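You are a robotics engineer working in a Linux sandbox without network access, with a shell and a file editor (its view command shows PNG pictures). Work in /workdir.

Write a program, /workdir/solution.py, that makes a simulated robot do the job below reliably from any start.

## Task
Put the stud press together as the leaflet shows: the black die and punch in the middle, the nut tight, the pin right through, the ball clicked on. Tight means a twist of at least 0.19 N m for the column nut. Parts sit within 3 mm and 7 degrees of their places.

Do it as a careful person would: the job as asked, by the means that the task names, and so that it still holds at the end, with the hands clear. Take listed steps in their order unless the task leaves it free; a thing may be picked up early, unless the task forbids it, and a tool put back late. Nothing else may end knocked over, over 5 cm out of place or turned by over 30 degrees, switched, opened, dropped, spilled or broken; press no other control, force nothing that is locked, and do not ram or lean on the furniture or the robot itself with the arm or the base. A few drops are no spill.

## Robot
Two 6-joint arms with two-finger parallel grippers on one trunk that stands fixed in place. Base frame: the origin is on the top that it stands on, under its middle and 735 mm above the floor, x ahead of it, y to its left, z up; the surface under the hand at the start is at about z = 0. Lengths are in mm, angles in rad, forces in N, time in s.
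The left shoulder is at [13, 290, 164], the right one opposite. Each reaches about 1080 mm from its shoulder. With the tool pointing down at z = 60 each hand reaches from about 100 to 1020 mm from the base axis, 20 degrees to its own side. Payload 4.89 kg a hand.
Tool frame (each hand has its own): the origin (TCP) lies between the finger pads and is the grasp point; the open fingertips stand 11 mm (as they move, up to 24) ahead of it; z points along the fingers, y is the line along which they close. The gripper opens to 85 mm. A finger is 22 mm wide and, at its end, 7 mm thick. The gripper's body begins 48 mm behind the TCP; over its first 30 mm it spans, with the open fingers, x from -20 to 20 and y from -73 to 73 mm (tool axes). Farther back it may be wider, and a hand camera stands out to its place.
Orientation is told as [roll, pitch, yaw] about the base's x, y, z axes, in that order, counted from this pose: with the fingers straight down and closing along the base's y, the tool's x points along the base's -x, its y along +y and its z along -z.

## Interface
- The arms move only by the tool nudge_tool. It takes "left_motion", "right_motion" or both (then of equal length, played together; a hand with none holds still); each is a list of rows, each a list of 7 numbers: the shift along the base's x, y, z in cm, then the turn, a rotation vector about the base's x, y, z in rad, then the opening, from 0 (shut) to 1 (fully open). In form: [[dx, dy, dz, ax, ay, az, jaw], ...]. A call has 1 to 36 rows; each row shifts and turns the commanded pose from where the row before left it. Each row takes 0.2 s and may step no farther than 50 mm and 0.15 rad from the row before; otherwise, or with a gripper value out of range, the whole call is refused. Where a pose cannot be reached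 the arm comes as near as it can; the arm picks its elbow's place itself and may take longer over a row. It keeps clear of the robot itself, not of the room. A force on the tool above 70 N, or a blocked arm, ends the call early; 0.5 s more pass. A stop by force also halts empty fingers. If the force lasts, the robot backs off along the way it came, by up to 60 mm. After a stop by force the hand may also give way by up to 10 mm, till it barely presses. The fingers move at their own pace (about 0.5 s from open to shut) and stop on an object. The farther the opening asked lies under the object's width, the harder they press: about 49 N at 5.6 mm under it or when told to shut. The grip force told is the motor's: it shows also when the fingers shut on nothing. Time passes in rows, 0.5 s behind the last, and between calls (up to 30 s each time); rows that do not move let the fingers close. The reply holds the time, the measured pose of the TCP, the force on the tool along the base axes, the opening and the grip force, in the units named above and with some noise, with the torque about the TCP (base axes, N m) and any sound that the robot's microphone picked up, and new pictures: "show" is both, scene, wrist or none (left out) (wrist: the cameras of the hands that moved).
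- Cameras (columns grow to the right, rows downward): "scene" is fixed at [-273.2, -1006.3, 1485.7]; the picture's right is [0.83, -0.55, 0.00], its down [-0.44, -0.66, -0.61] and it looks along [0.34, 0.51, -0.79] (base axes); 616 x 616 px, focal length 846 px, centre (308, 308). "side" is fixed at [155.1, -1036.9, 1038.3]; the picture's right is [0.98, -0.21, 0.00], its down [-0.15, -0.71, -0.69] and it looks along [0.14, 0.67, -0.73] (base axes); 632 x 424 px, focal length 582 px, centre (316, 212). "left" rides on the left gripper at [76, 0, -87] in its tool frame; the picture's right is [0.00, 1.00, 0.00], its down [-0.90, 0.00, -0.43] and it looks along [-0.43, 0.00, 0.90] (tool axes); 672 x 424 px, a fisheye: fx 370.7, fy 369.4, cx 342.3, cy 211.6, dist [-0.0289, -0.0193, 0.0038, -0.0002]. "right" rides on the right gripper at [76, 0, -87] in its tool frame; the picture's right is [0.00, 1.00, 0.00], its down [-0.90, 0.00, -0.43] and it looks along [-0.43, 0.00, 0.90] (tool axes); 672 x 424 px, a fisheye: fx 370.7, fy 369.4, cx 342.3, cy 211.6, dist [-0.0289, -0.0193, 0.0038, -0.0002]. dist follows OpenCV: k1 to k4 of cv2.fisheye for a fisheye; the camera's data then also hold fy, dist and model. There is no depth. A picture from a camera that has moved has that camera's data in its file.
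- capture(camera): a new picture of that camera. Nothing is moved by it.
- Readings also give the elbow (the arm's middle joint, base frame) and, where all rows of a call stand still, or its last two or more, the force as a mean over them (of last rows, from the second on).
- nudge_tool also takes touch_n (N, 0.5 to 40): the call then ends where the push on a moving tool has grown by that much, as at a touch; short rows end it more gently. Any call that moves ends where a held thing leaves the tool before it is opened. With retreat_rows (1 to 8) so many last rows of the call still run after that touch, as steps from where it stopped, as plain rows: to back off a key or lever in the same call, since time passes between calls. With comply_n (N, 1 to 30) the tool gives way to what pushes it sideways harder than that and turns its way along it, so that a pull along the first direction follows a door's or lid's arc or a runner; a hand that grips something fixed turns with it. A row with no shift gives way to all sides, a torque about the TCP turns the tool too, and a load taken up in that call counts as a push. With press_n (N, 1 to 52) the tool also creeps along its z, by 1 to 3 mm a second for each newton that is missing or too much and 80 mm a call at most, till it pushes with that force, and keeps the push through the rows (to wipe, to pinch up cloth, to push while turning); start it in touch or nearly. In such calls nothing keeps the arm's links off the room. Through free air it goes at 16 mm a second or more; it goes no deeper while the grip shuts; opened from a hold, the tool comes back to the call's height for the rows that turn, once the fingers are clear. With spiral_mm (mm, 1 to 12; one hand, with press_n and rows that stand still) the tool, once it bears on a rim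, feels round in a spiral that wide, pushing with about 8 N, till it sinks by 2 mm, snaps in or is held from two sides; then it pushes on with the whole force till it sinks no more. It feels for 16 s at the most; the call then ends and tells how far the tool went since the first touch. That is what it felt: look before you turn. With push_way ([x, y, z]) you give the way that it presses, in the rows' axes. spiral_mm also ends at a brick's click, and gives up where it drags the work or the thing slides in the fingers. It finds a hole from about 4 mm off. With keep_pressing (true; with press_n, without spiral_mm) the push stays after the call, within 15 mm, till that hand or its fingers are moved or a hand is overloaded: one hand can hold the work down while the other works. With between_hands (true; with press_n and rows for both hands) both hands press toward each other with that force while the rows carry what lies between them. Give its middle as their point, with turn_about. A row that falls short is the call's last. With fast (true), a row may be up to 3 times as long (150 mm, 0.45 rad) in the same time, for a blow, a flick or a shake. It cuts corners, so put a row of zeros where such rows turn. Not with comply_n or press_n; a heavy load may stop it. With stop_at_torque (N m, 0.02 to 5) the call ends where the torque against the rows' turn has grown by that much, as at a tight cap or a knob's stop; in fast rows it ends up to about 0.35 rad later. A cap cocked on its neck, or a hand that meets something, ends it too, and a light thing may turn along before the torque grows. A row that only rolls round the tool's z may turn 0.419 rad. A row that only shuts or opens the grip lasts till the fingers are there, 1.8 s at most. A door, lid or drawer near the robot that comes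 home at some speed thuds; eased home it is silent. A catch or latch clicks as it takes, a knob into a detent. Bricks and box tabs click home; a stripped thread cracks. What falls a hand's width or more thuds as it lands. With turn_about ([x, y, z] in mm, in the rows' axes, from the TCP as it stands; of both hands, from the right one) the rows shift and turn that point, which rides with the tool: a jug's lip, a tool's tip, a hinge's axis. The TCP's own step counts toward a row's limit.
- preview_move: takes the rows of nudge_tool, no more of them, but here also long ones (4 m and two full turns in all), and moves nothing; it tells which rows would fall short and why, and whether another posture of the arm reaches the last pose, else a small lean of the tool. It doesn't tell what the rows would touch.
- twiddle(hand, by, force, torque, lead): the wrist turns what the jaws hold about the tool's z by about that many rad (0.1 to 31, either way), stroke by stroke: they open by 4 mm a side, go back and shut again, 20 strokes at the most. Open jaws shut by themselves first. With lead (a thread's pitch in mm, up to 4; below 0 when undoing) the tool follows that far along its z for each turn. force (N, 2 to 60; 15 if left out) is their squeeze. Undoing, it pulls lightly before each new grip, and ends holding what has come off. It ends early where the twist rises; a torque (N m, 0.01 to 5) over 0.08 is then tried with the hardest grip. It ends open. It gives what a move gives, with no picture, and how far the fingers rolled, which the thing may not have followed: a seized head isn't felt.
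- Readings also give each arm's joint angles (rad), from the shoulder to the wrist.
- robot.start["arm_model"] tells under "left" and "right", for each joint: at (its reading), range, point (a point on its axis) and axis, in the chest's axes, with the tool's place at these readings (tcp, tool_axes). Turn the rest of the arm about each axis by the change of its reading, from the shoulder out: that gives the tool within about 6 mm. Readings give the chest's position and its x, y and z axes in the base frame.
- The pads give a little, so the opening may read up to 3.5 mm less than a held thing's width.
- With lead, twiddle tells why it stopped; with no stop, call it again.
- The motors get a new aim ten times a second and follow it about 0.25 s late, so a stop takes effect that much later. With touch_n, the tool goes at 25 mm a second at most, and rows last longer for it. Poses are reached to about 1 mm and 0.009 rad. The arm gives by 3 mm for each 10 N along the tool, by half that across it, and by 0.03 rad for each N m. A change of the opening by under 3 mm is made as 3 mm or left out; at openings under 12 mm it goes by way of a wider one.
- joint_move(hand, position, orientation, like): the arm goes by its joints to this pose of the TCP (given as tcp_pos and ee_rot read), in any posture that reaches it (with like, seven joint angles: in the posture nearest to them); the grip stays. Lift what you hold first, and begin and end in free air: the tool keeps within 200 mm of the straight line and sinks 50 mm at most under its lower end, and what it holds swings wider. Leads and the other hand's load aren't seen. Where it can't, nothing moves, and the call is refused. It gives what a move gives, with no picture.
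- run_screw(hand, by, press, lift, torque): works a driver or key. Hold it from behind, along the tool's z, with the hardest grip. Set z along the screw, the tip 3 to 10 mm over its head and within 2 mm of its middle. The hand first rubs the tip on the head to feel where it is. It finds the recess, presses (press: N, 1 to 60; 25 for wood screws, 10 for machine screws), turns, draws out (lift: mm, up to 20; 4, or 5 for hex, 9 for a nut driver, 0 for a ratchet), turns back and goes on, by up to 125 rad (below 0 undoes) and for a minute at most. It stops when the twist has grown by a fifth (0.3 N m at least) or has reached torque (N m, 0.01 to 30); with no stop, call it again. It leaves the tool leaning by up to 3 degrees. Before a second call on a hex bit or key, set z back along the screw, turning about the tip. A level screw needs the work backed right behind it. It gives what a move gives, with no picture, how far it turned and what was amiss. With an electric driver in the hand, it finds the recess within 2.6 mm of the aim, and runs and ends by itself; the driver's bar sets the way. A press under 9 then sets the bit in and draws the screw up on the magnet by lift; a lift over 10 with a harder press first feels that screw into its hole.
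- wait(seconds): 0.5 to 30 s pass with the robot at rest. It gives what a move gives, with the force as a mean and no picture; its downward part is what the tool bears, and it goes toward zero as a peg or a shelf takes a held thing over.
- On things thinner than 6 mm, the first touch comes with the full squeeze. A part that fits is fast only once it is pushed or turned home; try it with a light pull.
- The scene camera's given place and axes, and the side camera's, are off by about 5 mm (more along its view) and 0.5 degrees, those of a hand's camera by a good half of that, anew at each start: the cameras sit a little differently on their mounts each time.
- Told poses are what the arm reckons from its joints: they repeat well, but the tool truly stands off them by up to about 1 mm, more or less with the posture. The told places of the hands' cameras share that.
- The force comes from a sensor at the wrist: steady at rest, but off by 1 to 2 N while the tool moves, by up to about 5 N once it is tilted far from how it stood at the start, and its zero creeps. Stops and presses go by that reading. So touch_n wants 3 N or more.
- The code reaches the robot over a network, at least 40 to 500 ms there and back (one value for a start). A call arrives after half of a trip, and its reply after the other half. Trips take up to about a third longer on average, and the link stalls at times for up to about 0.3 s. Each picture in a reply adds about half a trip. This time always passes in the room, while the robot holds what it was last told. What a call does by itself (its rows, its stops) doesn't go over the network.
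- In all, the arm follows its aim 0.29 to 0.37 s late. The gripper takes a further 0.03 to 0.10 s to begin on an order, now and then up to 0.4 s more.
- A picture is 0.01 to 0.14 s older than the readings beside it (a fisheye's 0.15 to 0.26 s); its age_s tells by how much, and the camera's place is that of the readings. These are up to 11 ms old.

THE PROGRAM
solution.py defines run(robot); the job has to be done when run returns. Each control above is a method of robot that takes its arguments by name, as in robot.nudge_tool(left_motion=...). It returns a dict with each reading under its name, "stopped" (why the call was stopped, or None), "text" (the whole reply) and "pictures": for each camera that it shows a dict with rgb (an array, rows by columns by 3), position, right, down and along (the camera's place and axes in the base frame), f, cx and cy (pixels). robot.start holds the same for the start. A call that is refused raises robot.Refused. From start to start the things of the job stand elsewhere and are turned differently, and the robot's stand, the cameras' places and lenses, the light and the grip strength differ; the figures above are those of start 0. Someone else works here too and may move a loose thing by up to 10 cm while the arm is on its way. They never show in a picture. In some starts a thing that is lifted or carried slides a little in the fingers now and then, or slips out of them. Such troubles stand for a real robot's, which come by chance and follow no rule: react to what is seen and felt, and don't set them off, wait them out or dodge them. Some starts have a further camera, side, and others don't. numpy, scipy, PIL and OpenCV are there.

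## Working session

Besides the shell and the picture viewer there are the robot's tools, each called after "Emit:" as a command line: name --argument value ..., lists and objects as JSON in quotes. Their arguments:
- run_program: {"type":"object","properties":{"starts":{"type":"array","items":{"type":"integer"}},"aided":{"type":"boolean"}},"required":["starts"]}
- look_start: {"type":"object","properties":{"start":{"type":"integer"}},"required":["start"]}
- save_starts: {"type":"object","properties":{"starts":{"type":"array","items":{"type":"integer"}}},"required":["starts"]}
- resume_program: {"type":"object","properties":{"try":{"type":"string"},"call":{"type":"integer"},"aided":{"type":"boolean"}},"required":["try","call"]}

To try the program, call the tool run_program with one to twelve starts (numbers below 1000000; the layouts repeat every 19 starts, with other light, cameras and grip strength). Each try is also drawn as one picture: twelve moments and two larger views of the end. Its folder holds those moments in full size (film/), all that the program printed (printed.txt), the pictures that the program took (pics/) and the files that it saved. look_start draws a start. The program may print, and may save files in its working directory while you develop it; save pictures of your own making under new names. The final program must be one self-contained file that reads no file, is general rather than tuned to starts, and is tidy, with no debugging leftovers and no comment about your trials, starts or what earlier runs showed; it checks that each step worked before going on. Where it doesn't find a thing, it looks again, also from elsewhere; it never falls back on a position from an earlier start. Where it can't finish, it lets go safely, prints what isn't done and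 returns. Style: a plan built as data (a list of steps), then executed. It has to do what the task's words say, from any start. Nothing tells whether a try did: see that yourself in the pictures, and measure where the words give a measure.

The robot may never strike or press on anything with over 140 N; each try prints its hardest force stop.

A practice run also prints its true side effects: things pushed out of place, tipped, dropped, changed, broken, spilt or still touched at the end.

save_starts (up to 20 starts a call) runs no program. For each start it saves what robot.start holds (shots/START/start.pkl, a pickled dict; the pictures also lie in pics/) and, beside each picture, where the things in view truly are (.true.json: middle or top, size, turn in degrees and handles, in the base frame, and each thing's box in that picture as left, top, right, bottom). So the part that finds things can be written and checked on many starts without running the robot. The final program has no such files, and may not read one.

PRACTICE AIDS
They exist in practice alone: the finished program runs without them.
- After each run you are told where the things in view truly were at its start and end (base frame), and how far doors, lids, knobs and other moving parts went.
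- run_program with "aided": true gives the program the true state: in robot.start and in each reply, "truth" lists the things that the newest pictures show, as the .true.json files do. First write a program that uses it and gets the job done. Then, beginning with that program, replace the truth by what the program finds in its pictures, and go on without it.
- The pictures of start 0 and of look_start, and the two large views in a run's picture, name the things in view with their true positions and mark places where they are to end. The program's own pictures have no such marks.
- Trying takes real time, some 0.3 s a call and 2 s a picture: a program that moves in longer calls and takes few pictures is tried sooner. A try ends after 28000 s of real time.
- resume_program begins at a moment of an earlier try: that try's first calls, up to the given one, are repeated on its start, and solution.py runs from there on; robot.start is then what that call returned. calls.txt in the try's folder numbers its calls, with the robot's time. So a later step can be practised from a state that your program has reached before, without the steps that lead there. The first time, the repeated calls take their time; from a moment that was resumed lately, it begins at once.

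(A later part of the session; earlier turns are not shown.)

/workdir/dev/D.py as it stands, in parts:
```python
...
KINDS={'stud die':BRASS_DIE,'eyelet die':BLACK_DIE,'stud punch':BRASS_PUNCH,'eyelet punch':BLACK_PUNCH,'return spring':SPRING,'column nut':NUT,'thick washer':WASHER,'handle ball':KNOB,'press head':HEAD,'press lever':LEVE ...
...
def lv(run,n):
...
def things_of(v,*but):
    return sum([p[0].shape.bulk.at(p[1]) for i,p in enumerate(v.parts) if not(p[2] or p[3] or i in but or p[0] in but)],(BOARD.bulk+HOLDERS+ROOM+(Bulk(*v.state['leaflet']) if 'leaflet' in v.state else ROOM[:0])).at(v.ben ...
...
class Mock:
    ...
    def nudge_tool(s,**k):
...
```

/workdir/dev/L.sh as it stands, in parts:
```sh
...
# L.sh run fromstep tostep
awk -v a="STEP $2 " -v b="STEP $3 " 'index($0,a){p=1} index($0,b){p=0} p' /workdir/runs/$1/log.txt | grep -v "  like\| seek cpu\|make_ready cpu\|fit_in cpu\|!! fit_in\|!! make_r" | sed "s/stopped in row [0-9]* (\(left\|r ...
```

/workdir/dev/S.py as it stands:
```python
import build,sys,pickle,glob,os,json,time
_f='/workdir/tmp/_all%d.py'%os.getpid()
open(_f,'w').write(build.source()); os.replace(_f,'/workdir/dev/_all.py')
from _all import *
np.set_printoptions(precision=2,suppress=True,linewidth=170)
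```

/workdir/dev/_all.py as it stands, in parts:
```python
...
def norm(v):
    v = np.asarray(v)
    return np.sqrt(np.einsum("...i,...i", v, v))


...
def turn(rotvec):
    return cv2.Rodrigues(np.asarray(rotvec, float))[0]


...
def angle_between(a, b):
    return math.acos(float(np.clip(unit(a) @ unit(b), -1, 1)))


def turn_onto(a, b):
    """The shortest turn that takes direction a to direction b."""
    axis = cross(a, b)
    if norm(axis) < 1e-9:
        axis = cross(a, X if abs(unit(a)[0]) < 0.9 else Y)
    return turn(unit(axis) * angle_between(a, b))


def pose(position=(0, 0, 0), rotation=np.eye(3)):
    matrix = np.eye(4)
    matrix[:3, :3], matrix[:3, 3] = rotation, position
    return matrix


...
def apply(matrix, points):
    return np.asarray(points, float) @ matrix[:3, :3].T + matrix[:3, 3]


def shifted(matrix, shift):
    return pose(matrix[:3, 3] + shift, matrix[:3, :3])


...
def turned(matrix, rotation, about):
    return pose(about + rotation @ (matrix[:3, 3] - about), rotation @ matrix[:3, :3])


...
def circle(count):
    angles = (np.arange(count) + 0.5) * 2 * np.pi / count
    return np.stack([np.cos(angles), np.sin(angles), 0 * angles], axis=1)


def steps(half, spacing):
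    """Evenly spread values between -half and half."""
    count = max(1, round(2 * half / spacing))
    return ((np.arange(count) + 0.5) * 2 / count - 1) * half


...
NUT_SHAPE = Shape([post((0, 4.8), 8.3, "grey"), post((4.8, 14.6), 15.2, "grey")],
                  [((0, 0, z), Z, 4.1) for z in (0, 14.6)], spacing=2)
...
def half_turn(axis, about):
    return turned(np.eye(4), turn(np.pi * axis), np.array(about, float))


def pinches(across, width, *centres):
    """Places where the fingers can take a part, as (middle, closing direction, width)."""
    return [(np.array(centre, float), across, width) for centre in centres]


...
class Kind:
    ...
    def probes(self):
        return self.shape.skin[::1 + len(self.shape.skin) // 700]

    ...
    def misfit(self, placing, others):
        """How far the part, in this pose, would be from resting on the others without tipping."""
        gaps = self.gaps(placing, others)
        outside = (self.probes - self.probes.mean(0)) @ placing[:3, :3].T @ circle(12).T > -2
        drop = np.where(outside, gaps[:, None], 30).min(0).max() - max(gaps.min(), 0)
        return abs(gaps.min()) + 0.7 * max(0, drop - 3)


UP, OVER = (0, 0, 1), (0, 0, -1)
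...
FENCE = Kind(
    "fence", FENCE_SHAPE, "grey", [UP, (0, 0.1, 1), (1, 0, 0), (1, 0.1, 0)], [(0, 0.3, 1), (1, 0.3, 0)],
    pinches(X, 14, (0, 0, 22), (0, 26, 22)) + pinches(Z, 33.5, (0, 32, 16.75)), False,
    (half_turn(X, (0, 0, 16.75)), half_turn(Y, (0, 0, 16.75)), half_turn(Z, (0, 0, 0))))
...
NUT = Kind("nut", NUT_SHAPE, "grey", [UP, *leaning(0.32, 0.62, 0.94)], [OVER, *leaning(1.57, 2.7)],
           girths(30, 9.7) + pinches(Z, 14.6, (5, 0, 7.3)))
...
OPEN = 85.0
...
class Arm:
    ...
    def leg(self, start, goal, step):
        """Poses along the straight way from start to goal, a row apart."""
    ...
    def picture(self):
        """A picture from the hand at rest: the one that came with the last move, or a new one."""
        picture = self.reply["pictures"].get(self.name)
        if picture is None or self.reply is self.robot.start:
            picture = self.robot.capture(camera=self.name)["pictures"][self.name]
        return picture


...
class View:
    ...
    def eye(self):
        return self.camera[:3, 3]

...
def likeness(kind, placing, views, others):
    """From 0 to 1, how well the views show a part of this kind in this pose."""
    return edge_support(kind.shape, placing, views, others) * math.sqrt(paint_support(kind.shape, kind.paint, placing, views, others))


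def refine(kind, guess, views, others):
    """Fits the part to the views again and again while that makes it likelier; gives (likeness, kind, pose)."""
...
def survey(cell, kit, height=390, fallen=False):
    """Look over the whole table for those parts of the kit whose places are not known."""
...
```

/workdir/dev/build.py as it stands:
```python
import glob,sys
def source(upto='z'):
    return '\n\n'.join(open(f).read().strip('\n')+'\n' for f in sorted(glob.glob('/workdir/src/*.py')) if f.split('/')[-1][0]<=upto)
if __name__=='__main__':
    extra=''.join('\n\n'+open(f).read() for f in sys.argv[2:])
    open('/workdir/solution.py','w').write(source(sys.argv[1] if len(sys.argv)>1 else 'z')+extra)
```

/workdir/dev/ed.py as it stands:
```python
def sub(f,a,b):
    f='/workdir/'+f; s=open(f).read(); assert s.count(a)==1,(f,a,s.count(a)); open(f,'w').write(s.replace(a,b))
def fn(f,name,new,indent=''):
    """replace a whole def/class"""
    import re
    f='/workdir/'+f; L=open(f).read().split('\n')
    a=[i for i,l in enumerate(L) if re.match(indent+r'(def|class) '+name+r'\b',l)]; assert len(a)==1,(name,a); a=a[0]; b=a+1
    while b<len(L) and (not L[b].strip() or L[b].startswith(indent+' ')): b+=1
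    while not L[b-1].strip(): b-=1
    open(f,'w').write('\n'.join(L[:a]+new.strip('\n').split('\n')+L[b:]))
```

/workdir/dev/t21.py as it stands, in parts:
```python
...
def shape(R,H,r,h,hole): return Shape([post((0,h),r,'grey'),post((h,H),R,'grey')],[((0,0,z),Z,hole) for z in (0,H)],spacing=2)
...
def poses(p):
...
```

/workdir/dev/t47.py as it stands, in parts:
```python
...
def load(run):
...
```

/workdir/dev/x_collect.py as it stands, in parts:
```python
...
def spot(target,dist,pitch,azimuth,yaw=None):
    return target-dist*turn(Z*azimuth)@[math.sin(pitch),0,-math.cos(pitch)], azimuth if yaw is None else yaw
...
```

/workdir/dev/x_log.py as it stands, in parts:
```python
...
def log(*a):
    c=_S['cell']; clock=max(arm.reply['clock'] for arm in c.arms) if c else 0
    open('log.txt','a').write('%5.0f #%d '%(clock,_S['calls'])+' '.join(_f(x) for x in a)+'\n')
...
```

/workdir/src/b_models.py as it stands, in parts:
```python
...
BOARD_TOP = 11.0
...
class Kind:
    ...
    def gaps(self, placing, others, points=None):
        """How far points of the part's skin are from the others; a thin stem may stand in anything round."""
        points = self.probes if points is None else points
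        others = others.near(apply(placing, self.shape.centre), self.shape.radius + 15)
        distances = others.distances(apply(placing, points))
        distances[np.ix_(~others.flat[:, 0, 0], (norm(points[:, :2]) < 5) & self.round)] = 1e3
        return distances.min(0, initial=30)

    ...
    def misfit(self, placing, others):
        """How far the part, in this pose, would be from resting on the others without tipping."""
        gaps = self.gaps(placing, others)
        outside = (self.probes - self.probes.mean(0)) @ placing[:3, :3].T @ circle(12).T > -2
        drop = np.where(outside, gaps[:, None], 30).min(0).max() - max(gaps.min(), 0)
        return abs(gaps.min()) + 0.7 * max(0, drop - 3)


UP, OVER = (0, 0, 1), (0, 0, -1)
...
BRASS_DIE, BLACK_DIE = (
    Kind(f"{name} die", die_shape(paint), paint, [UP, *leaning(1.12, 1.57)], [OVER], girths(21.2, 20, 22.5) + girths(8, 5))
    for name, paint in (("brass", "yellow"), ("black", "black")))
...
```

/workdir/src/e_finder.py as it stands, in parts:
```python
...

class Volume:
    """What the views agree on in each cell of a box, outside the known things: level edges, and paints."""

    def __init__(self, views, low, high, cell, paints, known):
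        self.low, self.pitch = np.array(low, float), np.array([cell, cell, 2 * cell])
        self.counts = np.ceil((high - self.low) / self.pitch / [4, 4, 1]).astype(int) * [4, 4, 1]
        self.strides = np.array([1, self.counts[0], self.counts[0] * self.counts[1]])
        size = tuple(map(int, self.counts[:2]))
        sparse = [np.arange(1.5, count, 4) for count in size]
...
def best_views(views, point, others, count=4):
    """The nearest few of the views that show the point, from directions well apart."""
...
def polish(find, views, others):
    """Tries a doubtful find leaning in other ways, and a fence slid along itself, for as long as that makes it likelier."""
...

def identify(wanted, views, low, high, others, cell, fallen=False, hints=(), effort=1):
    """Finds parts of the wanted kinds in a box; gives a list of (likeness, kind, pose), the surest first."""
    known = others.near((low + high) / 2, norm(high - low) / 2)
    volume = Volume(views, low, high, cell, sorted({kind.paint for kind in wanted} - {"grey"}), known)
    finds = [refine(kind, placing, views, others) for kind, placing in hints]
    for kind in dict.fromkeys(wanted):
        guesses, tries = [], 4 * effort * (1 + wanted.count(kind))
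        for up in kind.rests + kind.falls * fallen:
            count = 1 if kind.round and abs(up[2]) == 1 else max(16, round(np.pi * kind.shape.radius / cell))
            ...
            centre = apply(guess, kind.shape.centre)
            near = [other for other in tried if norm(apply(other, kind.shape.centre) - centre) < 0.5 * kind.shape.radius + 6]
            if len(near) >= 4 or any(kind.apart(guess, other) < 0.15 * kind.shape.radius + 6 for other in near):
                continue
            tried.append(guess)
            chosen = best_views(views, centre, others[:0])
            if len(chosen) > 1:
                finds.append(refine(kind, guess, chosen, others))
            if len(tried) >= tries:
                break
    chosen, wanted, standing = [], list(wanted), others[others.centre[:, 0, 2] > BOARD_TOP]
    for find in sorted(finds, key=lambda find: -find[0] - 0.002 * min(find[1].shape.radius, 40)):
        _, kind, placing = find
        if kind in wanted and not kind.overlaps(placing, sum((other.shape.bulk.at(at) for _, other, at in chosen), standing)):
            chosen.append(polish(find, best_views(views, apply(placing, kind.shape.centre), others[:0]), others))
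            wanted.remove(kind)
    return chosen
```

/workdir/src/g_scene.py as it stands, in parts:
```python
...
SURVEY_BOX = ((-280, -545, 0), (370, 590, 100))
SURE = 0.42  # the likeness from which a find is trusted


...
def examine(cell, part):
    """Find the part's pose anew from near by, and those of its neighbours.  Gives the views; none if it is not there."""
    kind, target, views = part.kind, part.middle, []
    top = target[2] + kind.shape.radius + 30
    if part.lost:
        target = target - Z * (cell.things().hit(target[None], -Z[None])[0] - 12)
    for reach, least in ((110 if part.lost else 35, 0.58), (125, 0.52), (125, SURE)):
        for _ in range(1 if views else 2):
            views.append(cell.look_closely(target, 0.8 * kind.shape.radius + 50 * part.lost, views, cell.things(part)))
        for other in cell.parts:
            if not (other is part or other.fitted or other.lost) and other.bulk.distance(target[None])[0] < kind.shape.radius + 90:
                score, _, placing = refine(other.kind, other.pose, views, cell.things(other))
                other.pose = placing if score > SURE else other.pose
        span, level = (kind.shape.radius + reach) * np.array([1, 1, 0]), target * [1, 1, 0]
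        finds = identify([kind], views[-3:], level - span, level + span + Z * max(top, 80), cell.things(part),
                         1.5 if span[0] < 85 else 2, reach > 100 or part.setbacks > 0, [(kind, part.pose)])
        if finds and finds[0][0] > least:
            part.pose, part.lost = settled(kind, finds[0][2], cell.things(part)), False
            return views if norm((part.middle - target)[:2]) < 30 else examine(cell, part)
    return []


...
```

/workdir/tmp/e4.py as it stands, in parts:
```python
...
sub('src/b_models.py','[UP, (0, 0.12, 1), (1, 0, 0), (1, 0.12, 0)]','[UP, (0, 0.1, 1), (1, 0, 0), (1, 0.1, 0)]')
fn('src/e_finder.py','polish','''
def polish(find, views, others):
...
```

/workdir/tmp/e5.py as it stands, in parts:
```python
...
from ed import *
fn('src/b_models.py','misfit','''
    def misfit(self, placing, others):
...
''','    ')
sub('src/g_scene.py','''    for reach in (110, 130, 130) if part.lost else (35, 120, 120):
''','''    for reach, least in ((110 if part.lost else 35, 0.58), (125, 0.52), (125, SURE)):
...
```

```bash
cd /workdir/dev && cat > tr.py <<'EOF'
"""tr.py run word : truth track of things over the saved views"""
from D import *
run,word=sys.argv[1:3]; last=None
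for f in sorted(glob.glob(f'../runs/{run}/v*.pkl')):
    d=pickle.load(open(f,'rb')); t=[([round(x) for x in t['centre']],t['tilt']) for t in d['truth'] or [] if word in t['name']]
    if t and t!=last: print(os.path.basename(f)[:-4],'call',d['state']['calls'],t); last=t
EOF
python3 tr.py 023_start37 "eyelet die"; python3 tr.py 023_start31 "nut"
```

```text
v001_find_base_ call 1 [([262, -317, 24], 0)]
v028_examine_black_die call 40 [([234, -359, 24], 180)]
v033_line_up_black_die call 50 [([344, -10, 94], 180)]
v034_carry_out_black_die call 54 [([345, -10, 58], 180)]
v001_find_base_ call 1 [([386, 389, 19], 0)]
v058_examine_nut call 130 [([389, 311, 27], 90)]
v067_examine_nut call 145 [([379, 314, 27], 90)]
v072_examine_nut call 156 [([394, 281, 27], 90)]
```

```bash
cd /workdir/dev && ls ../runs/023_start31/ | grep nut | tr '\n' ' '; python3 v.py 023_start31 58 59 60 61 62 63 64 65 -at 44,321,27 -m 50 -s 340 -t nut | cut -c1-100
```

```text
v055_examine_nut.pkl v056_examine_nut.pkl v057_pick_up_nut.pkl v058_examine_nut.pkl v059_examine_nut.pkl v060_examine_nut.pkl v061_examine_nut.pkl v062_examine_nut.pkl v063_examine_nut.pkl v064_examine_nut.pkl v065_examine_nut.pkl v066_pick_up_nut.pkl v067_examine_nut.pkl v068_examine_nut.pkl v069_examine_nut.pkl v070_examine_nut.pkl v071_pick_up_nut.pkl v072_examine_nut.pkl v073_examine_nut.pkl v074_examine_nut.pkl v075_examine_nut.pkl v076_survey_nut.pkl v077_survey_nut.pkl v078_survey_nut.pkl v079_survey_nut.pkl v080_survey_nut.pkl v081_survey_nut.pkl v082_survey_nut.pkl v083_survey_nut.pkl v084_survey_nut.pkl v085_survey_nut.pkl v086_survey_nut.pkl v087_survey_nut.pkl v088_examine_nut.pkl v089_examine_nut.pkl v090_examine_nut.pkl v091_examine_nut.pkl v092_examine_nut.pkl v093_examine_nut.pkl v094_examine_nut.pkl v095_examine_nut.pkl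 v096_survey_nut.pkl v097_survey_nut.pkl v098_survey_nut.pkl v099_survey_nut.pkl v100_survey_nut.pkl v101_survey_nut.pkl v102_survey_nut.pkl v103_survey_nut.pkl v104_survey_nut.pkl v105_survey_nut.pkl v106_survey_nut.pkl v107_survey_nut.pkl v108_examine_nut.pkl v109_examine_nut.pkl v110_examine_nut.pkl v111_examine_nut.pkl v112_examine_nut.pkl v113_examine_nut.pkl v114_examine_nut.pkl v115_examine_nut.pkl v116_examine_nut.pkl v117_examine_nut.pkl v118_examine_nut.pkl v119_examine_nut.pkl v120_examine_nut.pkl v121_examine_nut.pkl v122_examine_nut.pkl v123_survey_nut.pkl v124_survey_nut.pkl v125_survey_nut.pkl v126_survey_nut.pkl v127_survey_nut.pkl v128_survey_nut.pkl v129_survey_nut.pkl v130_survey_nut.pkl v131_survey_nut.pkl v132_survey_nut.pkl v133_survey_nut.pkl v134_survey_nut.pkl v135_examine_nut.pkl v136_examine_nut.pkl v137_examine_nut.pkl v138_examine_nut.pkl 31 v058_examine_nut [('column', [389, 311, 27], 90)]
31 v059_examine_nut [('column', [389, 311, 27], 90)]
31 v060_examine_nut [('column', [389, 311, 27], 90)]
31 v061_examine_nut [('column', [389, 311, 27], 90)]
31 v062_examine_nut [('column', [389, 311, 27], 90)]
31 v063_examine_nut [('column', [389, 311, 27], 90)]
31 v064_examine_nut [('column', [389, 311, 27], 90)]
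31 v065_examine_nut [('column', [389, 311, 27], 90)]
```

View /workdir/tmp/o.png

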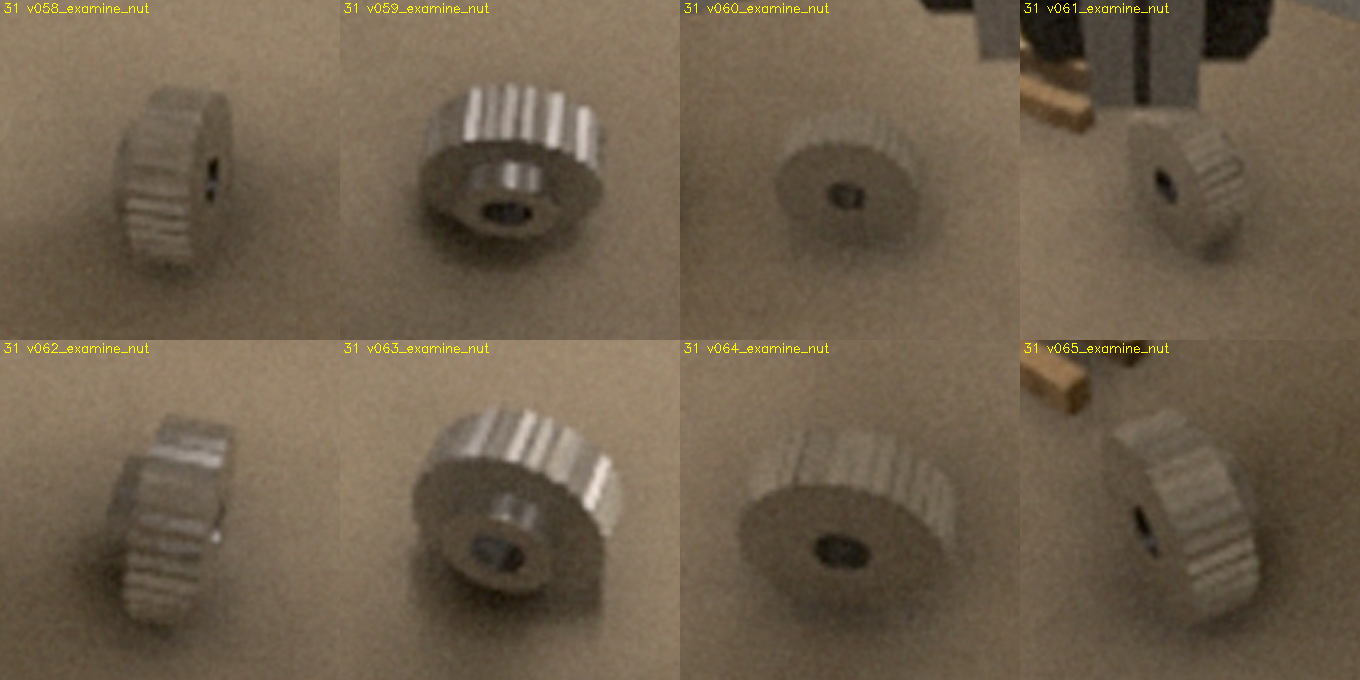

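```bash
cd /workdir/dev && cat > t62.py <<'EOF'
from D import *
run='023_start31'
for ns in ((58,59),(58,59,60),(59,60,61),(62,63),(62,63,64),(63,64,65),(67,68),(68,69,70),(72,73),(73,74,75)):
    vs=[lv(run,n) for n in ns]; t=[t for t in vs[0].truth if 'nut' in t['name']][0]; oth=things_of(vs[0],NUT)
    t0=time.process_time(); res=[]
    for a in steps(np.pi,np.pi/12):
        R=turn(Z*a)@turn_onto(X,Z); g=pose(np.array(t['centre'])-R@NUT_SHAPE.centre,R)
        res.append(refine(NUT,g,vs,oth))
    s=np.array([r[0] for r in res]); b=res[s.argmax()]
    print(ns,s.round(2),apply(b[2],NUT_SHAPE.centre)-t['centre'],b[2][:3,2],'%.1f'%(time.process_time()-t0))
EOF
python3 t62.py
```

```text
(58, 59) [0.39 0.37 0.41 0.39 0.41 0.39 0.46 0.31 0.41 0.36 0.35 0.36 0.35 0.34 0.38 0.71 0.69 0.69 0.31 0.37 0.38 0.32 0.34 0.41] [ 0.42  0.29 -0.61] [-0.4  -0.92  0.01] 1.3
(58, 59, 60) [0.31 0.32 0.35 0.34 0.36 0.35 0.31 0.32 0.35 0.37 0.33 0.34 0.3  0.34 0.36 0.68 0.68 0.68 0.4  0.38 0.31 0.34 0.32 0.33] [ 0.68  0.25 -0.69] [-0.39 -0.92 -0.  ] 1.8
(59, 60, 61) [0.35 0.3  0.33 0.32 0.34 0.34 0.3  0.32 0.33 0.33 0.31 0.34 0.34 0.36 0.38 0.67 0.65 0.65 0.4  0.37 0.34 0.35 0.38 0.32] [ 0.74  0.38 -0.64] [-0.39 -0.92 -0.01] 1.7
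(62, 63) [0.31 0.38 0.39 0.36 0.41 0.37 0.38 0.33 0.4  0.34 0.35 0.33 0.29 0.37 0.37 0.67 0.67 0.63 0.36 0.38 0.35 0.36 0.38 0.33] [ 0.46  0.29 -0.94] [-0.41 -0.91  0.01] 1.2
(62, 63, 64) [0.3  0.31 0.35 0.33 0.36 0.33 0.32 0.33 0.33 0.31 0.31 0.36 0.26 0.36 0.36 0.67 0.66 0.67 0.36 0.36 0.32 0.31 0.36 0.33] [ 0.61  0.26 -0.96] [-0.39 -0.92  0.  ] 1.7
(63, 64, 65) [0.29 0.28 0.3  0.32 0.36 0.31 0.36 0.35 0.36 0.34 0.35 0.35 0.29 0.28 0.32 0.64 0.64 0.64 0.4  0.4  0.37 0.35 0.35 0.31] [ 0.47  0.26 -0.7 ] [-0.36 -0.93 -0.  ] 1.7
(67, 68) [0.36 0.35 0.35 0.34 0.35 0.52 0.36 0.32 0.36 0.34 0.35 0.34 0.34 0.31 0.33 0.34 0.67 0.68 0.37 0.35 0.37 0.38 0.37 0.35] [ 0.97  1.07 -0.88] [-0.26 -0.97  0.01] 1.2
(68, 69, 70) [0.37 0.35 0.3  0.27 0.47 0.36 0.35 0.32 0.31 0.34 0.33 0.34 0.33 0.34 0.29 0.37 0.67 0.67 0.65 0.36 0.33 0.35 0.36 0.35] [ 0.97  0.83 -0.97] [-0.25 -0.97  0.01] 1.8
(72, 73) [0.33 0.31 0.33 0.32 0.28 0.28 0.33 0.33 0.36 0.29 0.28 0.39 0.77 0.77 0.78 0.42 0.33 0.31 0.3  0.36 0.35 0.32 0.29 0.33] [ 1.02  0.26 -1.02] [-0.88 -0.47 -0.  ] 1.2
(73, 74, 75) [0.34 0.37 0.32 0.3  0.3  0.32 0.34 0.32 0.3  0.36 0.3  0.33 0.36 0.68 0.68 0.31 0.33 0.28 0.33 0.32 0.29 0.26 0.29 0.3 ] [ 0.92  0.12 -0.89] [-0.88 -0.47  0.01] 1.7
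```

```bash
cd /workdir && python3 - <<'EOF'
import sys; sys.path.insert(0,'dev')
from ed import *
sub('src/b_models.py','''        drop = np.where(outside, gaps[:, None], 30).min(0).max() - max(gaps.min(), 0)
        return abs(gaps.min()) + 0.7 * max(0, drop - 3)
''','''        drop = np.where(outside, gaps[:, None], 30).min(0).max() - max(gaps.min(), 0)
        sunk = -self.gaps(placing, others[others.centre[:, 0, 2] < BOARD_TOP]).min()  # into the board or the table
        return abs(gaps.min()) + 0.7 * max(0, drop - 3) + 5 * max(0, sunk - 2.5)
''')
sub('src/e_finder.py','''def identify(''','''def tumbled(kind, centre, others):
    """Every pose in which a small round part may lie with its middle over this spot."""
    for up in kind.rests + kind.falls:
        for angle in steps(np.pi, 2 * np.pi if abs(up[2]) == 1 else np.pi / 6):
            rotation = turn(Z * angle) @ turn_onto(up, Z)
            guess = pose(centre + Z * kind.shape.radius - rotation @ kind.shape.centre, rotation)
            for _ in range(3):
                guess = shifted(guess, -Z * kind.gaps(guess, others).min())
            yield guess


def second_thoughts(kind, finds, views, others):
    """Finds from trying every way to lie at the likeliest spots, for as long as none of them is clearly right."""
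    spots, best = [], max((score for score, _, _ in finds), default=0)
    for _, _, placing in sorted(finds, key=lambda find: -find[0]):
        centre = apply(placing, kind.shape.centre)
        if best < CLEAR and len(spots) < 4 and all(norm(centre - spot) > 12 for spot in spots):
            spots.append(centre)
            chosen = best_views(views, centre, others[:0], 3)
            for guess in tumbled(kind, centre, others) if len(chosen) > 1 else ():
                yield (find := refine(kind, guess, chosen, others))
                best = max(best, find[0])


def identify(''')
sub('src/e_finder.py','''            if len(tried) >= tries:
                break
''','''            if len(tried) >= tries:
                break
        if fallen and kind.shape.radius < 20 and kind.falls:
            finds += second_thoughts(kind, [find for find in finds if find[1] is kind], views, others)
''')
sub('src/e_finder.py','''class Volume:''','''SURE, CLEAR = 0.42, 0.58  # the likeness from which a find is trusted at last, and from which it is trusted at once


class Volume:''')
sub('src/g_scene.py','''SURE = 0.42  # the likeness from which a find is trusted
''','')
sub('src/g_scene.py','''((110 if part.lost else 35, 0.58),''','''((110 if part.lost else 35, CLEAR),''')
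EOF
cd dev && cat > t63.py <<'EOF'
"""replay identify as in examine: run kindname reach n n n"""
from D import *
def test(run,kind,ns,reach=125,word=None):
    vs=[lv(run,n) for n in ns]; v=vs[0]
    idx=[i for i,p in enumerate(v.parts) if p[0] is kind and not p[4]]
    T=[t for t in v.truth if KINDS.get(t['name']) is kind]
    aim=v.eye+v.camera[:3,2]*(v.eye[2]-20)/-v.camera[2,2]
    t=min(T,key=lambda t:norm(np.array(t['centre'])-aim))
    i=min(idx,key=lambda i:norm(v.parts[i][1][:3,3]-t['centre'])) if idx else -1
    oth=things_of(v,i); level=np.array(t['centre'])*[1,1,0]+[20,-15,0]; span=(kind.shape.radius+reach)*np.array([1,1,0])
    t0=time.process_time()
    f=identify([kind],vs,level-span,level+span+Z*110,oth,2,True,[(kind,v.parts[i][1])] if idx else [])[0]
    print(run,kind.name,ns,'%.2f'%f[0],apply(f[2],kind.shape.centre)-t['centre'],'tilt %.0f/%.0f'%(math.degrees(angle_between(f[2][:3,2],Z)),t['tilt']),'cpu %.1f'%(time.process_time()-t0),flush=True)
if __name__=='__main__':
    print({k.name:round(k.shape.radius) for k in KINDS.values()})
    for ns in ((58,59),(59,60,61),(62,63),(67,68),(72,73),(73,74,75)): test('023_start31',NUT,ns)
    for ns in ((28,29),(30,31)): test('023_start37',BLACK_DIE,ns)
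EOF
python3 t63.py; ls ../runs/023_start37 | sed -n 25,45p | tr '\n' ' '
```

```text
{'brass die': 17, 'black die': 17, 'brass punch': 33, 'black punch': 33, 'spring': 14, 'nut': 17, 'washer': 17, 'ball': 16, 'head': 106, 'lever': 83, 'fence': 88, 'pin': 31}
023_start31 nut (58, 59) 0.69 [ 0.44  0.25 -0.67] tilt 90/90 cpu 12.1
023_start31 nut (59, 60, 61) 0.66 [ 0.8   0.42 -0.63] tilt 91/90 cpu 6.3
023_start31 nut (62, 63) 0.67 [ 0.55  0.23 -1.  ] tilt 90/90 cpu 4.5
023_start31 nut (67, 68) 0.67 [ 0.95  1.   -0.83] tilt 89/90 cpu 4.6
023_start31 nut (72, 73) 0.75 [ 1.05  0.24 -1.08] tilt 90/90 cpu 4.1
023_start31 nut (73, 74, 75) 0.57 [-3.39 -2.13 -0.68] tilt 90/90 cpu 14.5
023_start37 black die (28, 29) 0.78 [-0.2  -0.08  0.32] tilt 177/180 cpu 1.2
023_start37 black die (30, 31) 0.84 [-0.34 -0.22 -0.17] tilt 180/180 cpu 1.2
v002_find_base_.pkl v003_get_bearings_.pkl v004_get_bearings_.pkl v005_get_bearings_.pkl v006_get_bearings_.pkl v007_get_bearings_.pkl v008_get_bearings_.pkl v009_get_bearings_.pkl v010_get_bearings_.pkl v011_survey_.pkl v012_survey_.pkl v013_survey_.pkl v014_survey_.pkl v015_survey_.pkl v016_survey_.pkl v017_survey_.pkl v018_survey_.pkl v019_survey_.pkl v020_survey_.pkl v021_survey_.pkl v022_survey_.pkl 
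```

```bash
cd /workdir && python3 - <<'EOF'
import sys; sys.path.insert(0,'dev')
from ed import *
fn('src/e_finder.py','polish','''def polish(find, views, others):
    """Tries the find end over end and, if it is doubtful, leaning or slid, for as long as that makes it likelier."""
    for _ in range(3):
        score, kind, placing = find
        guesses = [placing @ half_turn(X, kind.pinches[0][0])] if kind.round and OVER in kind.falls else []
        if score < 0.72:
            guesses += [turned(placing, turn(0.17 * axis), apply(placing, kind.probes.mean(0))) for axis in circle(6)]
            guesses += [placing @ pose(Y * slide) for slide in (-30, -18, -8, 8, 18, 30) if kind is FENCE]
        find = max((refine(kind, guess, views, others) for guess in guesses), key=lambda find: find[0], default=find)
        if find[0] < score + 0.015:
            return score, kind, placing
    return find
''',0)
EOF
cd dev; python3 - <<'EOF'
from t63 import *
test('023_start31',NUT,(73,74,75))
EOF
cd ..; for f in runs/0{17,20,21,22,23}_start*/log.txt; do grep -B2 -A4 "left the tool\|has left the fingers" $f | grep "pick_up width\|STOP\|examine\|heard\|has left" | awk -v f=$(basename $(dirname $f)) '{print f, $0}' | grep -v "!! fit_in\|!! make_ready" | sed 's/stopped in row/row/; s/; the commanded.*//' | cut -c1-150; done
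```

```text
023_start31 nut (73, 74, 75) 0.57 [-3.39 -2.13 -0.68] tilt 90/90 cpu 15.3
017_start5   221 #65 pick_up width 22.10 F [-0.1 -0.2 -0.4] cpu0.1
017_start5   221 #66     heard thud
017_start5   221 #66     STOP row 8 (right hand): the held thing left the tool
017_start5   223 #66 !! line_up the brass die has left the fingers
017_start5   239 #70 examine brass die ['v040', 'v041'] [305.0 -218.7 24.3] moved 0.44 tilt 0 [0.82] cpu1.2
017_start5   239 #70 examine brass die ['v040', 'v041'] [305.0 -218.7 24.3] moved 121.41 tilt 0 [0.82] cpu2.8
017_start8   194 #60 !! pick_up the brass die has left the fingers
017_start8   201 #62 examine brass die ['v036', 'v037'] [235.9 -181.1 25.1] moved 35.19 tilt 0 [0.86] cpu1.3
017_start8  1118 #273 pick_up width 19.50 F [-0.1 -0.2 -1.0] cpu0.1
017_start8  1118 #274     STOP row 5 (right hand): the held thing left the tool
017_start8  1119 #274 !! line_up the brass punch has left the fingers
017_start8  1126 #276 examine brass punch ['v113', 'v114'] [347.0 -139.1 28.3] moved 180.27 tilt 65 [0.7] cpu3.0
017_start8  1235 #312 pick_up width 18.20 F [-0.6 -0.7 -1.9] cpu0.1
017_start8  1238 #314     heard thud
017_start8  1238 #314     STOP row 12 (right hand): the held thing left the tool
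017_start8  1241 #314 !! line_up the lever has left the fingers
017_start8  1266 #318 examine lever ['v128', 'v129'] [272.0 -140.8 52.1] moved 0.51 tilt 69 [0.76] cpu7.0
017_start8  1266 #318 examine lever ['v128', 'v129'] [272.0 -140.8 52.1] moved 191.72 tilt 69 [0.76] cpu17.6
020_start10   943 #240 !! pick_up the lever has left the fingers
020_start10   950 #242 examine lever ['v102', 'v103'] [419.1 -271.1 57.7] moved 30.58 tilt 0 [0.75] cpu7.8
020_start10  1198 #324     heard thud
020_start10  1198 #324     STOP row 10 (left hand): the held thing left the tool
020_start10  1201 #324 !! line_up the ball has left the fingers
020_start10  1226 #329 examine ball ['v131', 'v132'] [392.2 57.3 27.0] moved 0.67 tilt 0 [0.81] cpu0.6
020_start10  1226 #329 examine ball ['v131', 'v132'] [392.2 57.3 27.0] moved 247.09 tilt 0 [0.81] cpu4.4
020_start10  1242 #332 examine_ball 5 [0.1 -0.1 -1.0] cpu0.6
021_start22   839 #241 !! pick_up the brass punch has left the fingers
021_start22   845 #243 examine brass punch ['v098', 'v099'] [354.5 -232.3 43.3] moved 47.14 tilt 0 [0.83] cpu2.3
021_start23   157 #45 pick_up width 22.10 F [-0.2 0.0 -0.5] cpu0.1
021_start23   157 #46     heard thud
021_start23   157 #46     STOP row 9 (right hand): the held thing left the tool
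021_start23   160 #46 !! line_up the black die has left the fingers
021_start23   175 #50 examine black die ['v033', 'v034'] [264.4 -190.9 21.8] moved 0.40 tilt 90 [0.79] cpu1.3
021_start23   175 #50 examine black die ['v033', 'v034'] [264.4 -190.9 21.8] moved 147.02 tilt 90 [0.79] cpu2.7
021_start23  1040 #302     heard thud
021_start23  1040 #302     STOP row 18 (right hand): the held thing left the tool
021_start23  1045 #302 !! hand_over the ball has left the fingers
021_start23  1064 #307 examine ball ['v128', 'v129'] [372.5 -128.5 26.8] moved 0.54 tilt 9 [0.72] cpu0.8
021_start23  1064 #307 examine ball ['v128', 'v129'] [372.5 -128.5 26.8] moved 141.52 tilt 9 [0.72] cpu2.0
021_start23  1080 #310 examine_ball 5 [0.0 0.0 -1.0] cpu0.5
021_start29   120 #32 !! pick_up the brass die has left the fingers
021_start29   133 #34 examine brass die ['v026', 'v027'] [185.3 -293.7 25.2] moved 0.90 tilt 0 [0.81] cpu1.1
022_start27   328 #99 pick_up width 36.70 F [0.4 0.0 -6.1] cpu0.1
022_start27   331 #101     STOP row 5 (left hand): the held thing left the tool
022_start27   333 #101 !! line_up the head has left the fingers
022_start27   378 #105 examine head ['v051', 'v052'] [434.8 191.1 47.9] moved 0.22 tilt 0 [0.71] cpu40.5
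022_start27   378 #105 examine head ['v051', 'v052'] [434.8 191.1 47.9] moved 139.36 tilt 0 [0.71] cpu104.9
023_start31   386 #128 pick_up width 30.80 F [-0.5 -0.2 -1.4] cpu0.1
023_start31   386 #129     STOP row 4 (left hand): the held thing left the tool
023_start31   388 #129 !! line_up the nut has left the fingers
023_start31   434 #137 examine nut ['v062', 'v063', 'v064', 'v065'] [390.6 312.6 19.0] moved 7.41 tilt 180 [0.43] cpu5.8
023_start31   434 #137 examine nut ['v062', 'v063', 'v064', 'v065'] [390.6 312.6 19.0] moved 136.96 tilt 180 [0.43] cpu14.7
023_start34   192 #58 !! pick_up the brass die has left the fingers
023_start34   200 #60 examine brass die ['v036', 'v037'] [183.7 -196.5 25.1] moved 44.65 tilt 0 [0.87] cpu1.1
023_start37   863 #251 !! pick_up the brass punch has left the fingers
023_start37   869 #253 examine brass punch ['v115', 'v116'] [348.6 -141.7 43.2] moved 42.69 tilt 0 [0.78] cpu2.3Traceback (most recent call last):
  File "<stdin>", line 3, in <module>
  File "/workdir/dev/ed.py", line 7, in fn
    a=[i for i,l in enumerate(L) if re.match(indent+r'(def|class) '+name+r'\b',l)]; assert len(a)==1,(name,a); a=a[0]; b=a+1
                                             ~~~~~~^~~~~~~~~~~~~~~~
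TypeError: unsupported operand type(s) for +: 'int' and 'str'
```

```bash
cd /workdir && python3 - <<'EOF'
import sys; sys.path.insert(0,'dev')
from ed import *
fn('src/e_finder.py','polish','''def polish(find, views, others):
    """Tries the find end over end and, if it is doubtful, leaning or slid, for as long as that makes it likelier."""
    for _ in range(3):
        score, kind, placing = find
        guesses = [placing @ half_turn(X, kind.pinches[0][0])] if kind.round and OVER in kind.falls else []
        if score < 0.72:
            guesses += [turned(placing, turn(0.17 * axis), apply(placing, kind.probes.mean(0))) for axis in circle(6)]
            guesses += [placing @ pose(Y * slide) for slide in (-30, -18, -8, 8, 18, 30) if kind is FENCE]
        find = max((refine(kind, guess, views, others) for guess in guesses), key=lambda find: find[0], default=find)
        if find[0] < score + 0.015:
            return score, kind, placing
    return find
''','')
EOF
cat > dev/x_drop.py <<'EOF'
# ---- practice of the recovery: the program itself lets parts fall during their first carry
import random as _rd
_D=dict(rng=None,due=None,done=set())
_pu=pick_up
def pick_up(cell,part,arm,grip,tool):
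    _pu(cell,part,arm,grip,tool)
    if _D['rng'] is None: _D['rng']=_rd.Random(repr(cell.robot.start['pictures']['scene']['position'])+'a')
    n=sum(p.kind.shape.radius==part.kind.shape.radius for p in cell.parts)
    k=len([p for p in cell.parts if p.fitted])
    if k not in _D['done']:
        _D['done'].add(k)
        if _D['rng'].random()<(0.3 if n>2 else 0.65): _D['due']=(arm,_D['rng'].randint(2,14))
_mv2=Arm.move
def _m2(self,*g,**k):
    if _D['due'] and _D['due'][0] is self and self.load and g and not set(k)-{'show'}:
        row=_D['due'][1]; _D['due']=None; poses=[]
        for a,b in zip((self.aim,)+g,g): poses+=poses[-1:]+self.leg(a,b,45)
        rows=self.rows(poses); row=min(row,len(rows)-1); rows=[list(r) for r in rows[:row+2]]
        for r in rows[row:]: r[6]=min(1,(self.load.grip.width+25)/OPEN)
        rows+=[[0]*6+[rows[-1][6]]]*3+[[0]*7]*4
        self.reply=self.robot.nudge_tool(**{self.name+'_motion':rows}); self.aim=self.tool
        log('    DROP',self.load.kind.name,'row',row,self.tool,'w',self.width)
        return _mv2(self)
    return _mv2(self,*g,**k)
Arm.move=_m2
EOF
cd dev; python3 - <<'EOF'
from t63 import *
test('023_start31',NUT,(73,74,75))
EOF
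cat t47.py; python3 t47.py 2>&1 | tail -3
```

```text
023_start31 nut (73, 74, 75) 0.68 [ 0.93  0.12 -0.89] tilt 90/90 cpu 14.8
"""offline survey regression"""
from D import *
import _all
def load(run):
    fs=sorted(glob.glob(f'../runs/{run}/v0[0-2]*_survey_.pkl'))
    vs=[lv(run,int(os.path.basename(f)[1:4])) for f in fs]; cell=restore(vs[-1].state,int(run.split('start')[1])); cell.surveyed=False
    T={}
    for v in vs:
        v.screen=v.screen[[i for i in range(len(v.screen.half)) if abs(v.screen.half[i,0,1]-218)>.1]]
        for t in v.truth or []:
            if t['name'] in KINDS: T[t['name'],round(t['centre'][0]/3),round(t['centre'][1]/3)]=t
    return vs,cell,list(T.values())
if __name__=='__main__':
  for run in sys.argv[1:]:
    vs,cell,T=load(run); it=iter(vs); cell.look=lambda *a:next(it,None); S={}
    idf=identify
    def i2(*a,**k):
        r=idf(*a,**k); S.update({id(f[2]):f[0] for f in r}); return r
    _all.identify=i2; t=time.time(); survey(cell,KIT); _all.identify=idf
    J=judge([(S[id(p.pose)],p.kind,p.pose) for p in cell.parts[1:]],T)
    print(run,len(T),'%.0fs'%(time.time()-t),'BAD',[(j[0],j[1] and round(j[1]),j[1] and round(j[4],2)) for j in J if j[1] is None or j[1]>5],'low',[(j[0],round(j[4],2)) for j in J if j[1] and j[1]<=5 and j[4]<0.56],flush=True)
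```

```bash
cd /workdir/dev && (python3 t47.py 023_start3{0,1,2,4,5} 022_start2{0,4,5,6} > ../tmp/a.txt 2>&1 & python3 t47.py 023_start3{6,7,8} 023_start4{0,1} 022_start{27,28,33,42,48} > ../tmp/b.txt 2>&1; wait; cat ../tmp/a.txt ../tmp/b.txt)
```

```text
023_start30 16 50s BAD [] low [('spring', np.float64(0.51)), ('brass die', np.float64(0.55))]
023_start31 16 33s BAD [] low []
023_start32 16 29s BAD [] low []
023_start34 16 23s BAD [] low []
023_start35 16 24s BAD [] low []
022_start20 16 25s BAD [] low []
022_start24 16 35s BAD [] low [('brass punch', np.float64(0.5))]
022_start25 16 31s BAD [] low [('brass die', np.float64(0.51))]
022_start26 16 39s BAD [('fence', 389, np.float64(0.43))] low []
023_start36 16 29s BAD [] low [('brass punch', np.float64(0.54))]
023_start37 16 45s BAD [('brass die', 151, np.float64(0.66))] low []
023_start38 16 26s BAD [] low []
023_start40 16 36s BAD [] low [('spring', np.float64(0.48))]
023_start41 16 25s BAD [] low [('brass die', np.float64(0.54))]
022_start27 16 22s BAD [] low []
022_start28 16 44s BAD [('fence', 331, np.float64(0.4))] low []
022_start33 16 27s BAD [] low [('brass punch', np.float64(0.54))]
022_start42 16 25s BAD [] low []
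022_start48 16 27s BAD [] low []
```

```bash
cd /workdir && for r in 022_start26 022_start28; do grep "survey" runs/$r/log.txt | grep -o "fence[^/]*/[0-9]*"; grep "examine fence" runs/$r/log.txt; done; cd dev; cat > t64.py <<'EOF'
from t47 import *
for run in sys.argv[1:]:
    vs,cell,T=load(run); it=iter(vs); cell.look=lambda *a:next(it,None)
    rf=_all.refine; seen=[]
    def r2(kind,g,v,o):
        r=rf(kind,g,v,o)
        if kind is FENCE: seen.append((r[0],likeness(kind,r[2],v,o),kind.misfit(r[2],o),apply(r[2],kind.shape.centre),kind.gaps(r[2],o).min()))
        return r
    _all.refine=r2; survey(cell,[FENCE]); _all.refine=rf
    t=[t for t in T if 'fence' in t['name']][0]; print(run,t['centre'],t['tilt'])
    for s in sorted(seen,key=lambda s:-s[1])[:6]: print('  %.2f like %.2f misfit %.1f'%s[:3],s[3],'%.1f'%s[4])
EOF
python3 t64.py 022_start26 022_start28
```

```text
fence[108 69 6]/76
  221 #68 examine fence ['v039', 'v040'] [111.2 68.8 8.1] moved 3.24 tilt 92 [0.85] cpu1.8
fence[185 174 22]/10
  237 #73 examine fence ['v039', 'v040'] [185.6 174.1 24.9] moved 2.54 tilt 10 [0.85] cpu1.9Traceback (most recent call last):
  File "/workdir/dev/t64.py", line 4, in <module>
    rf=_all.refine; seen=[]
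       ^^^^
NameError: name '_all' is not defined. Did you mean: 'ball'?
```

```bash
cd /workdir/dev; sed -i 's/^from t47 import \*/from t47 import *\nimport _all/' t64.py; python3 t64.py 022_start26 022_start28
```

```text
022_start26 [111.0, 69.0, 7.0] 90
  0.24 like 0.74 misfit 18.1 [108.48  68.58   6.27] -5.1
  0.24 like 0.74 misfit 18.1 [108.48  68.58   6.27] -5.1
  0.43 like 0.53 misfit 4.8 [137.69  23.91   8.61] -2.9
  0.03 like 0.51 misfit 17.5 [106.4   94.37   6.24] -5.0
  0.03 like 0.51 misfit 17.5 [106.4   94.37   6.24] -5.0
  0.49 like 0.49 misfit 0.3 [461.55 195.73  19.5 ] 0.3
022_start28 [187.0, 174.0, 25.0] 10
  0.36 like 0.71 misfit 13.0 [185.34 175.05  22.51] -4.3
  0.36 like 0.71 misfit 13.0 [185.34 175.05  22.51] -4.3
  0.33 like 0.56 misfit 9.1 [181.48 176.27  22.17] -3.6
  0.31 like 0.50 misfit 7.8 [184.13 181.83  21.49] -3.4
  0.48 like 0.48 misfit 0.8 [355.9  464.12  27.89] -0.8
  0.29 like 0.48 misfit 7.6 [189.81 191.13  22.64] -3.4
```

```bash
cd /workdir && python3 - <<'EOF'
import sys; sys.path.insert(0,'dev')
from ed import *
sub('src/b_models.py','''        sunk = -self.gaps(placing, others[others.centre[:, 0, 2] < BOARD_TOP]).min()  # into the board or the table
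        return abs(gaps.min()) + 0.7 * max(0, drop - 3) + 5 * max(0, sunk - 2.5)
''','''        # Upside down, a round part looks much as it would with its stem sunk into the board or the table.
        sunk = -self.gaps(placing, others[others.centre[:, 0, 2] < BOARD_TOP]).min() * self.round
        return abs(gaps.min()) + 0.7 * max(0, drop - 3) + 5 * max(0, sunk - 2.5)
''')
EOF
cd dev; (python3 t47.py 022_start26 021_start{0,6,8,11} > ../tmp/a.txt 2>&1 & python3 t47.py 022_start28 021_start{13,16,22,23,29} > ../tmp/b.txt 2>&1; wait; cat ../tmp/a.txt ../tmp/b.txt); cd ..; python3 dev/build.py z dev/x_log.py dev/x_drop.py && python3 -c "import solution"
```

```text
022_start26 16 33s BAD [] low []
021_start0 16 28s BAD [] low []
021_start6 16 33s BAD [] low []
021_start8 16 30s BAD [] low []
021_start11 16 38s BAD [('brass die', 67, np.float64(0.64))] low []
022_start28 16 42s BAD [] low []
021_start13 16 31s BAD [] low []
021_start16 16 28s BAD [] low []
021_start22 16 26s BAD [] low []
021_start23 16 30s BAD [] low []
021_start29 16 29s BAD [] low []
```

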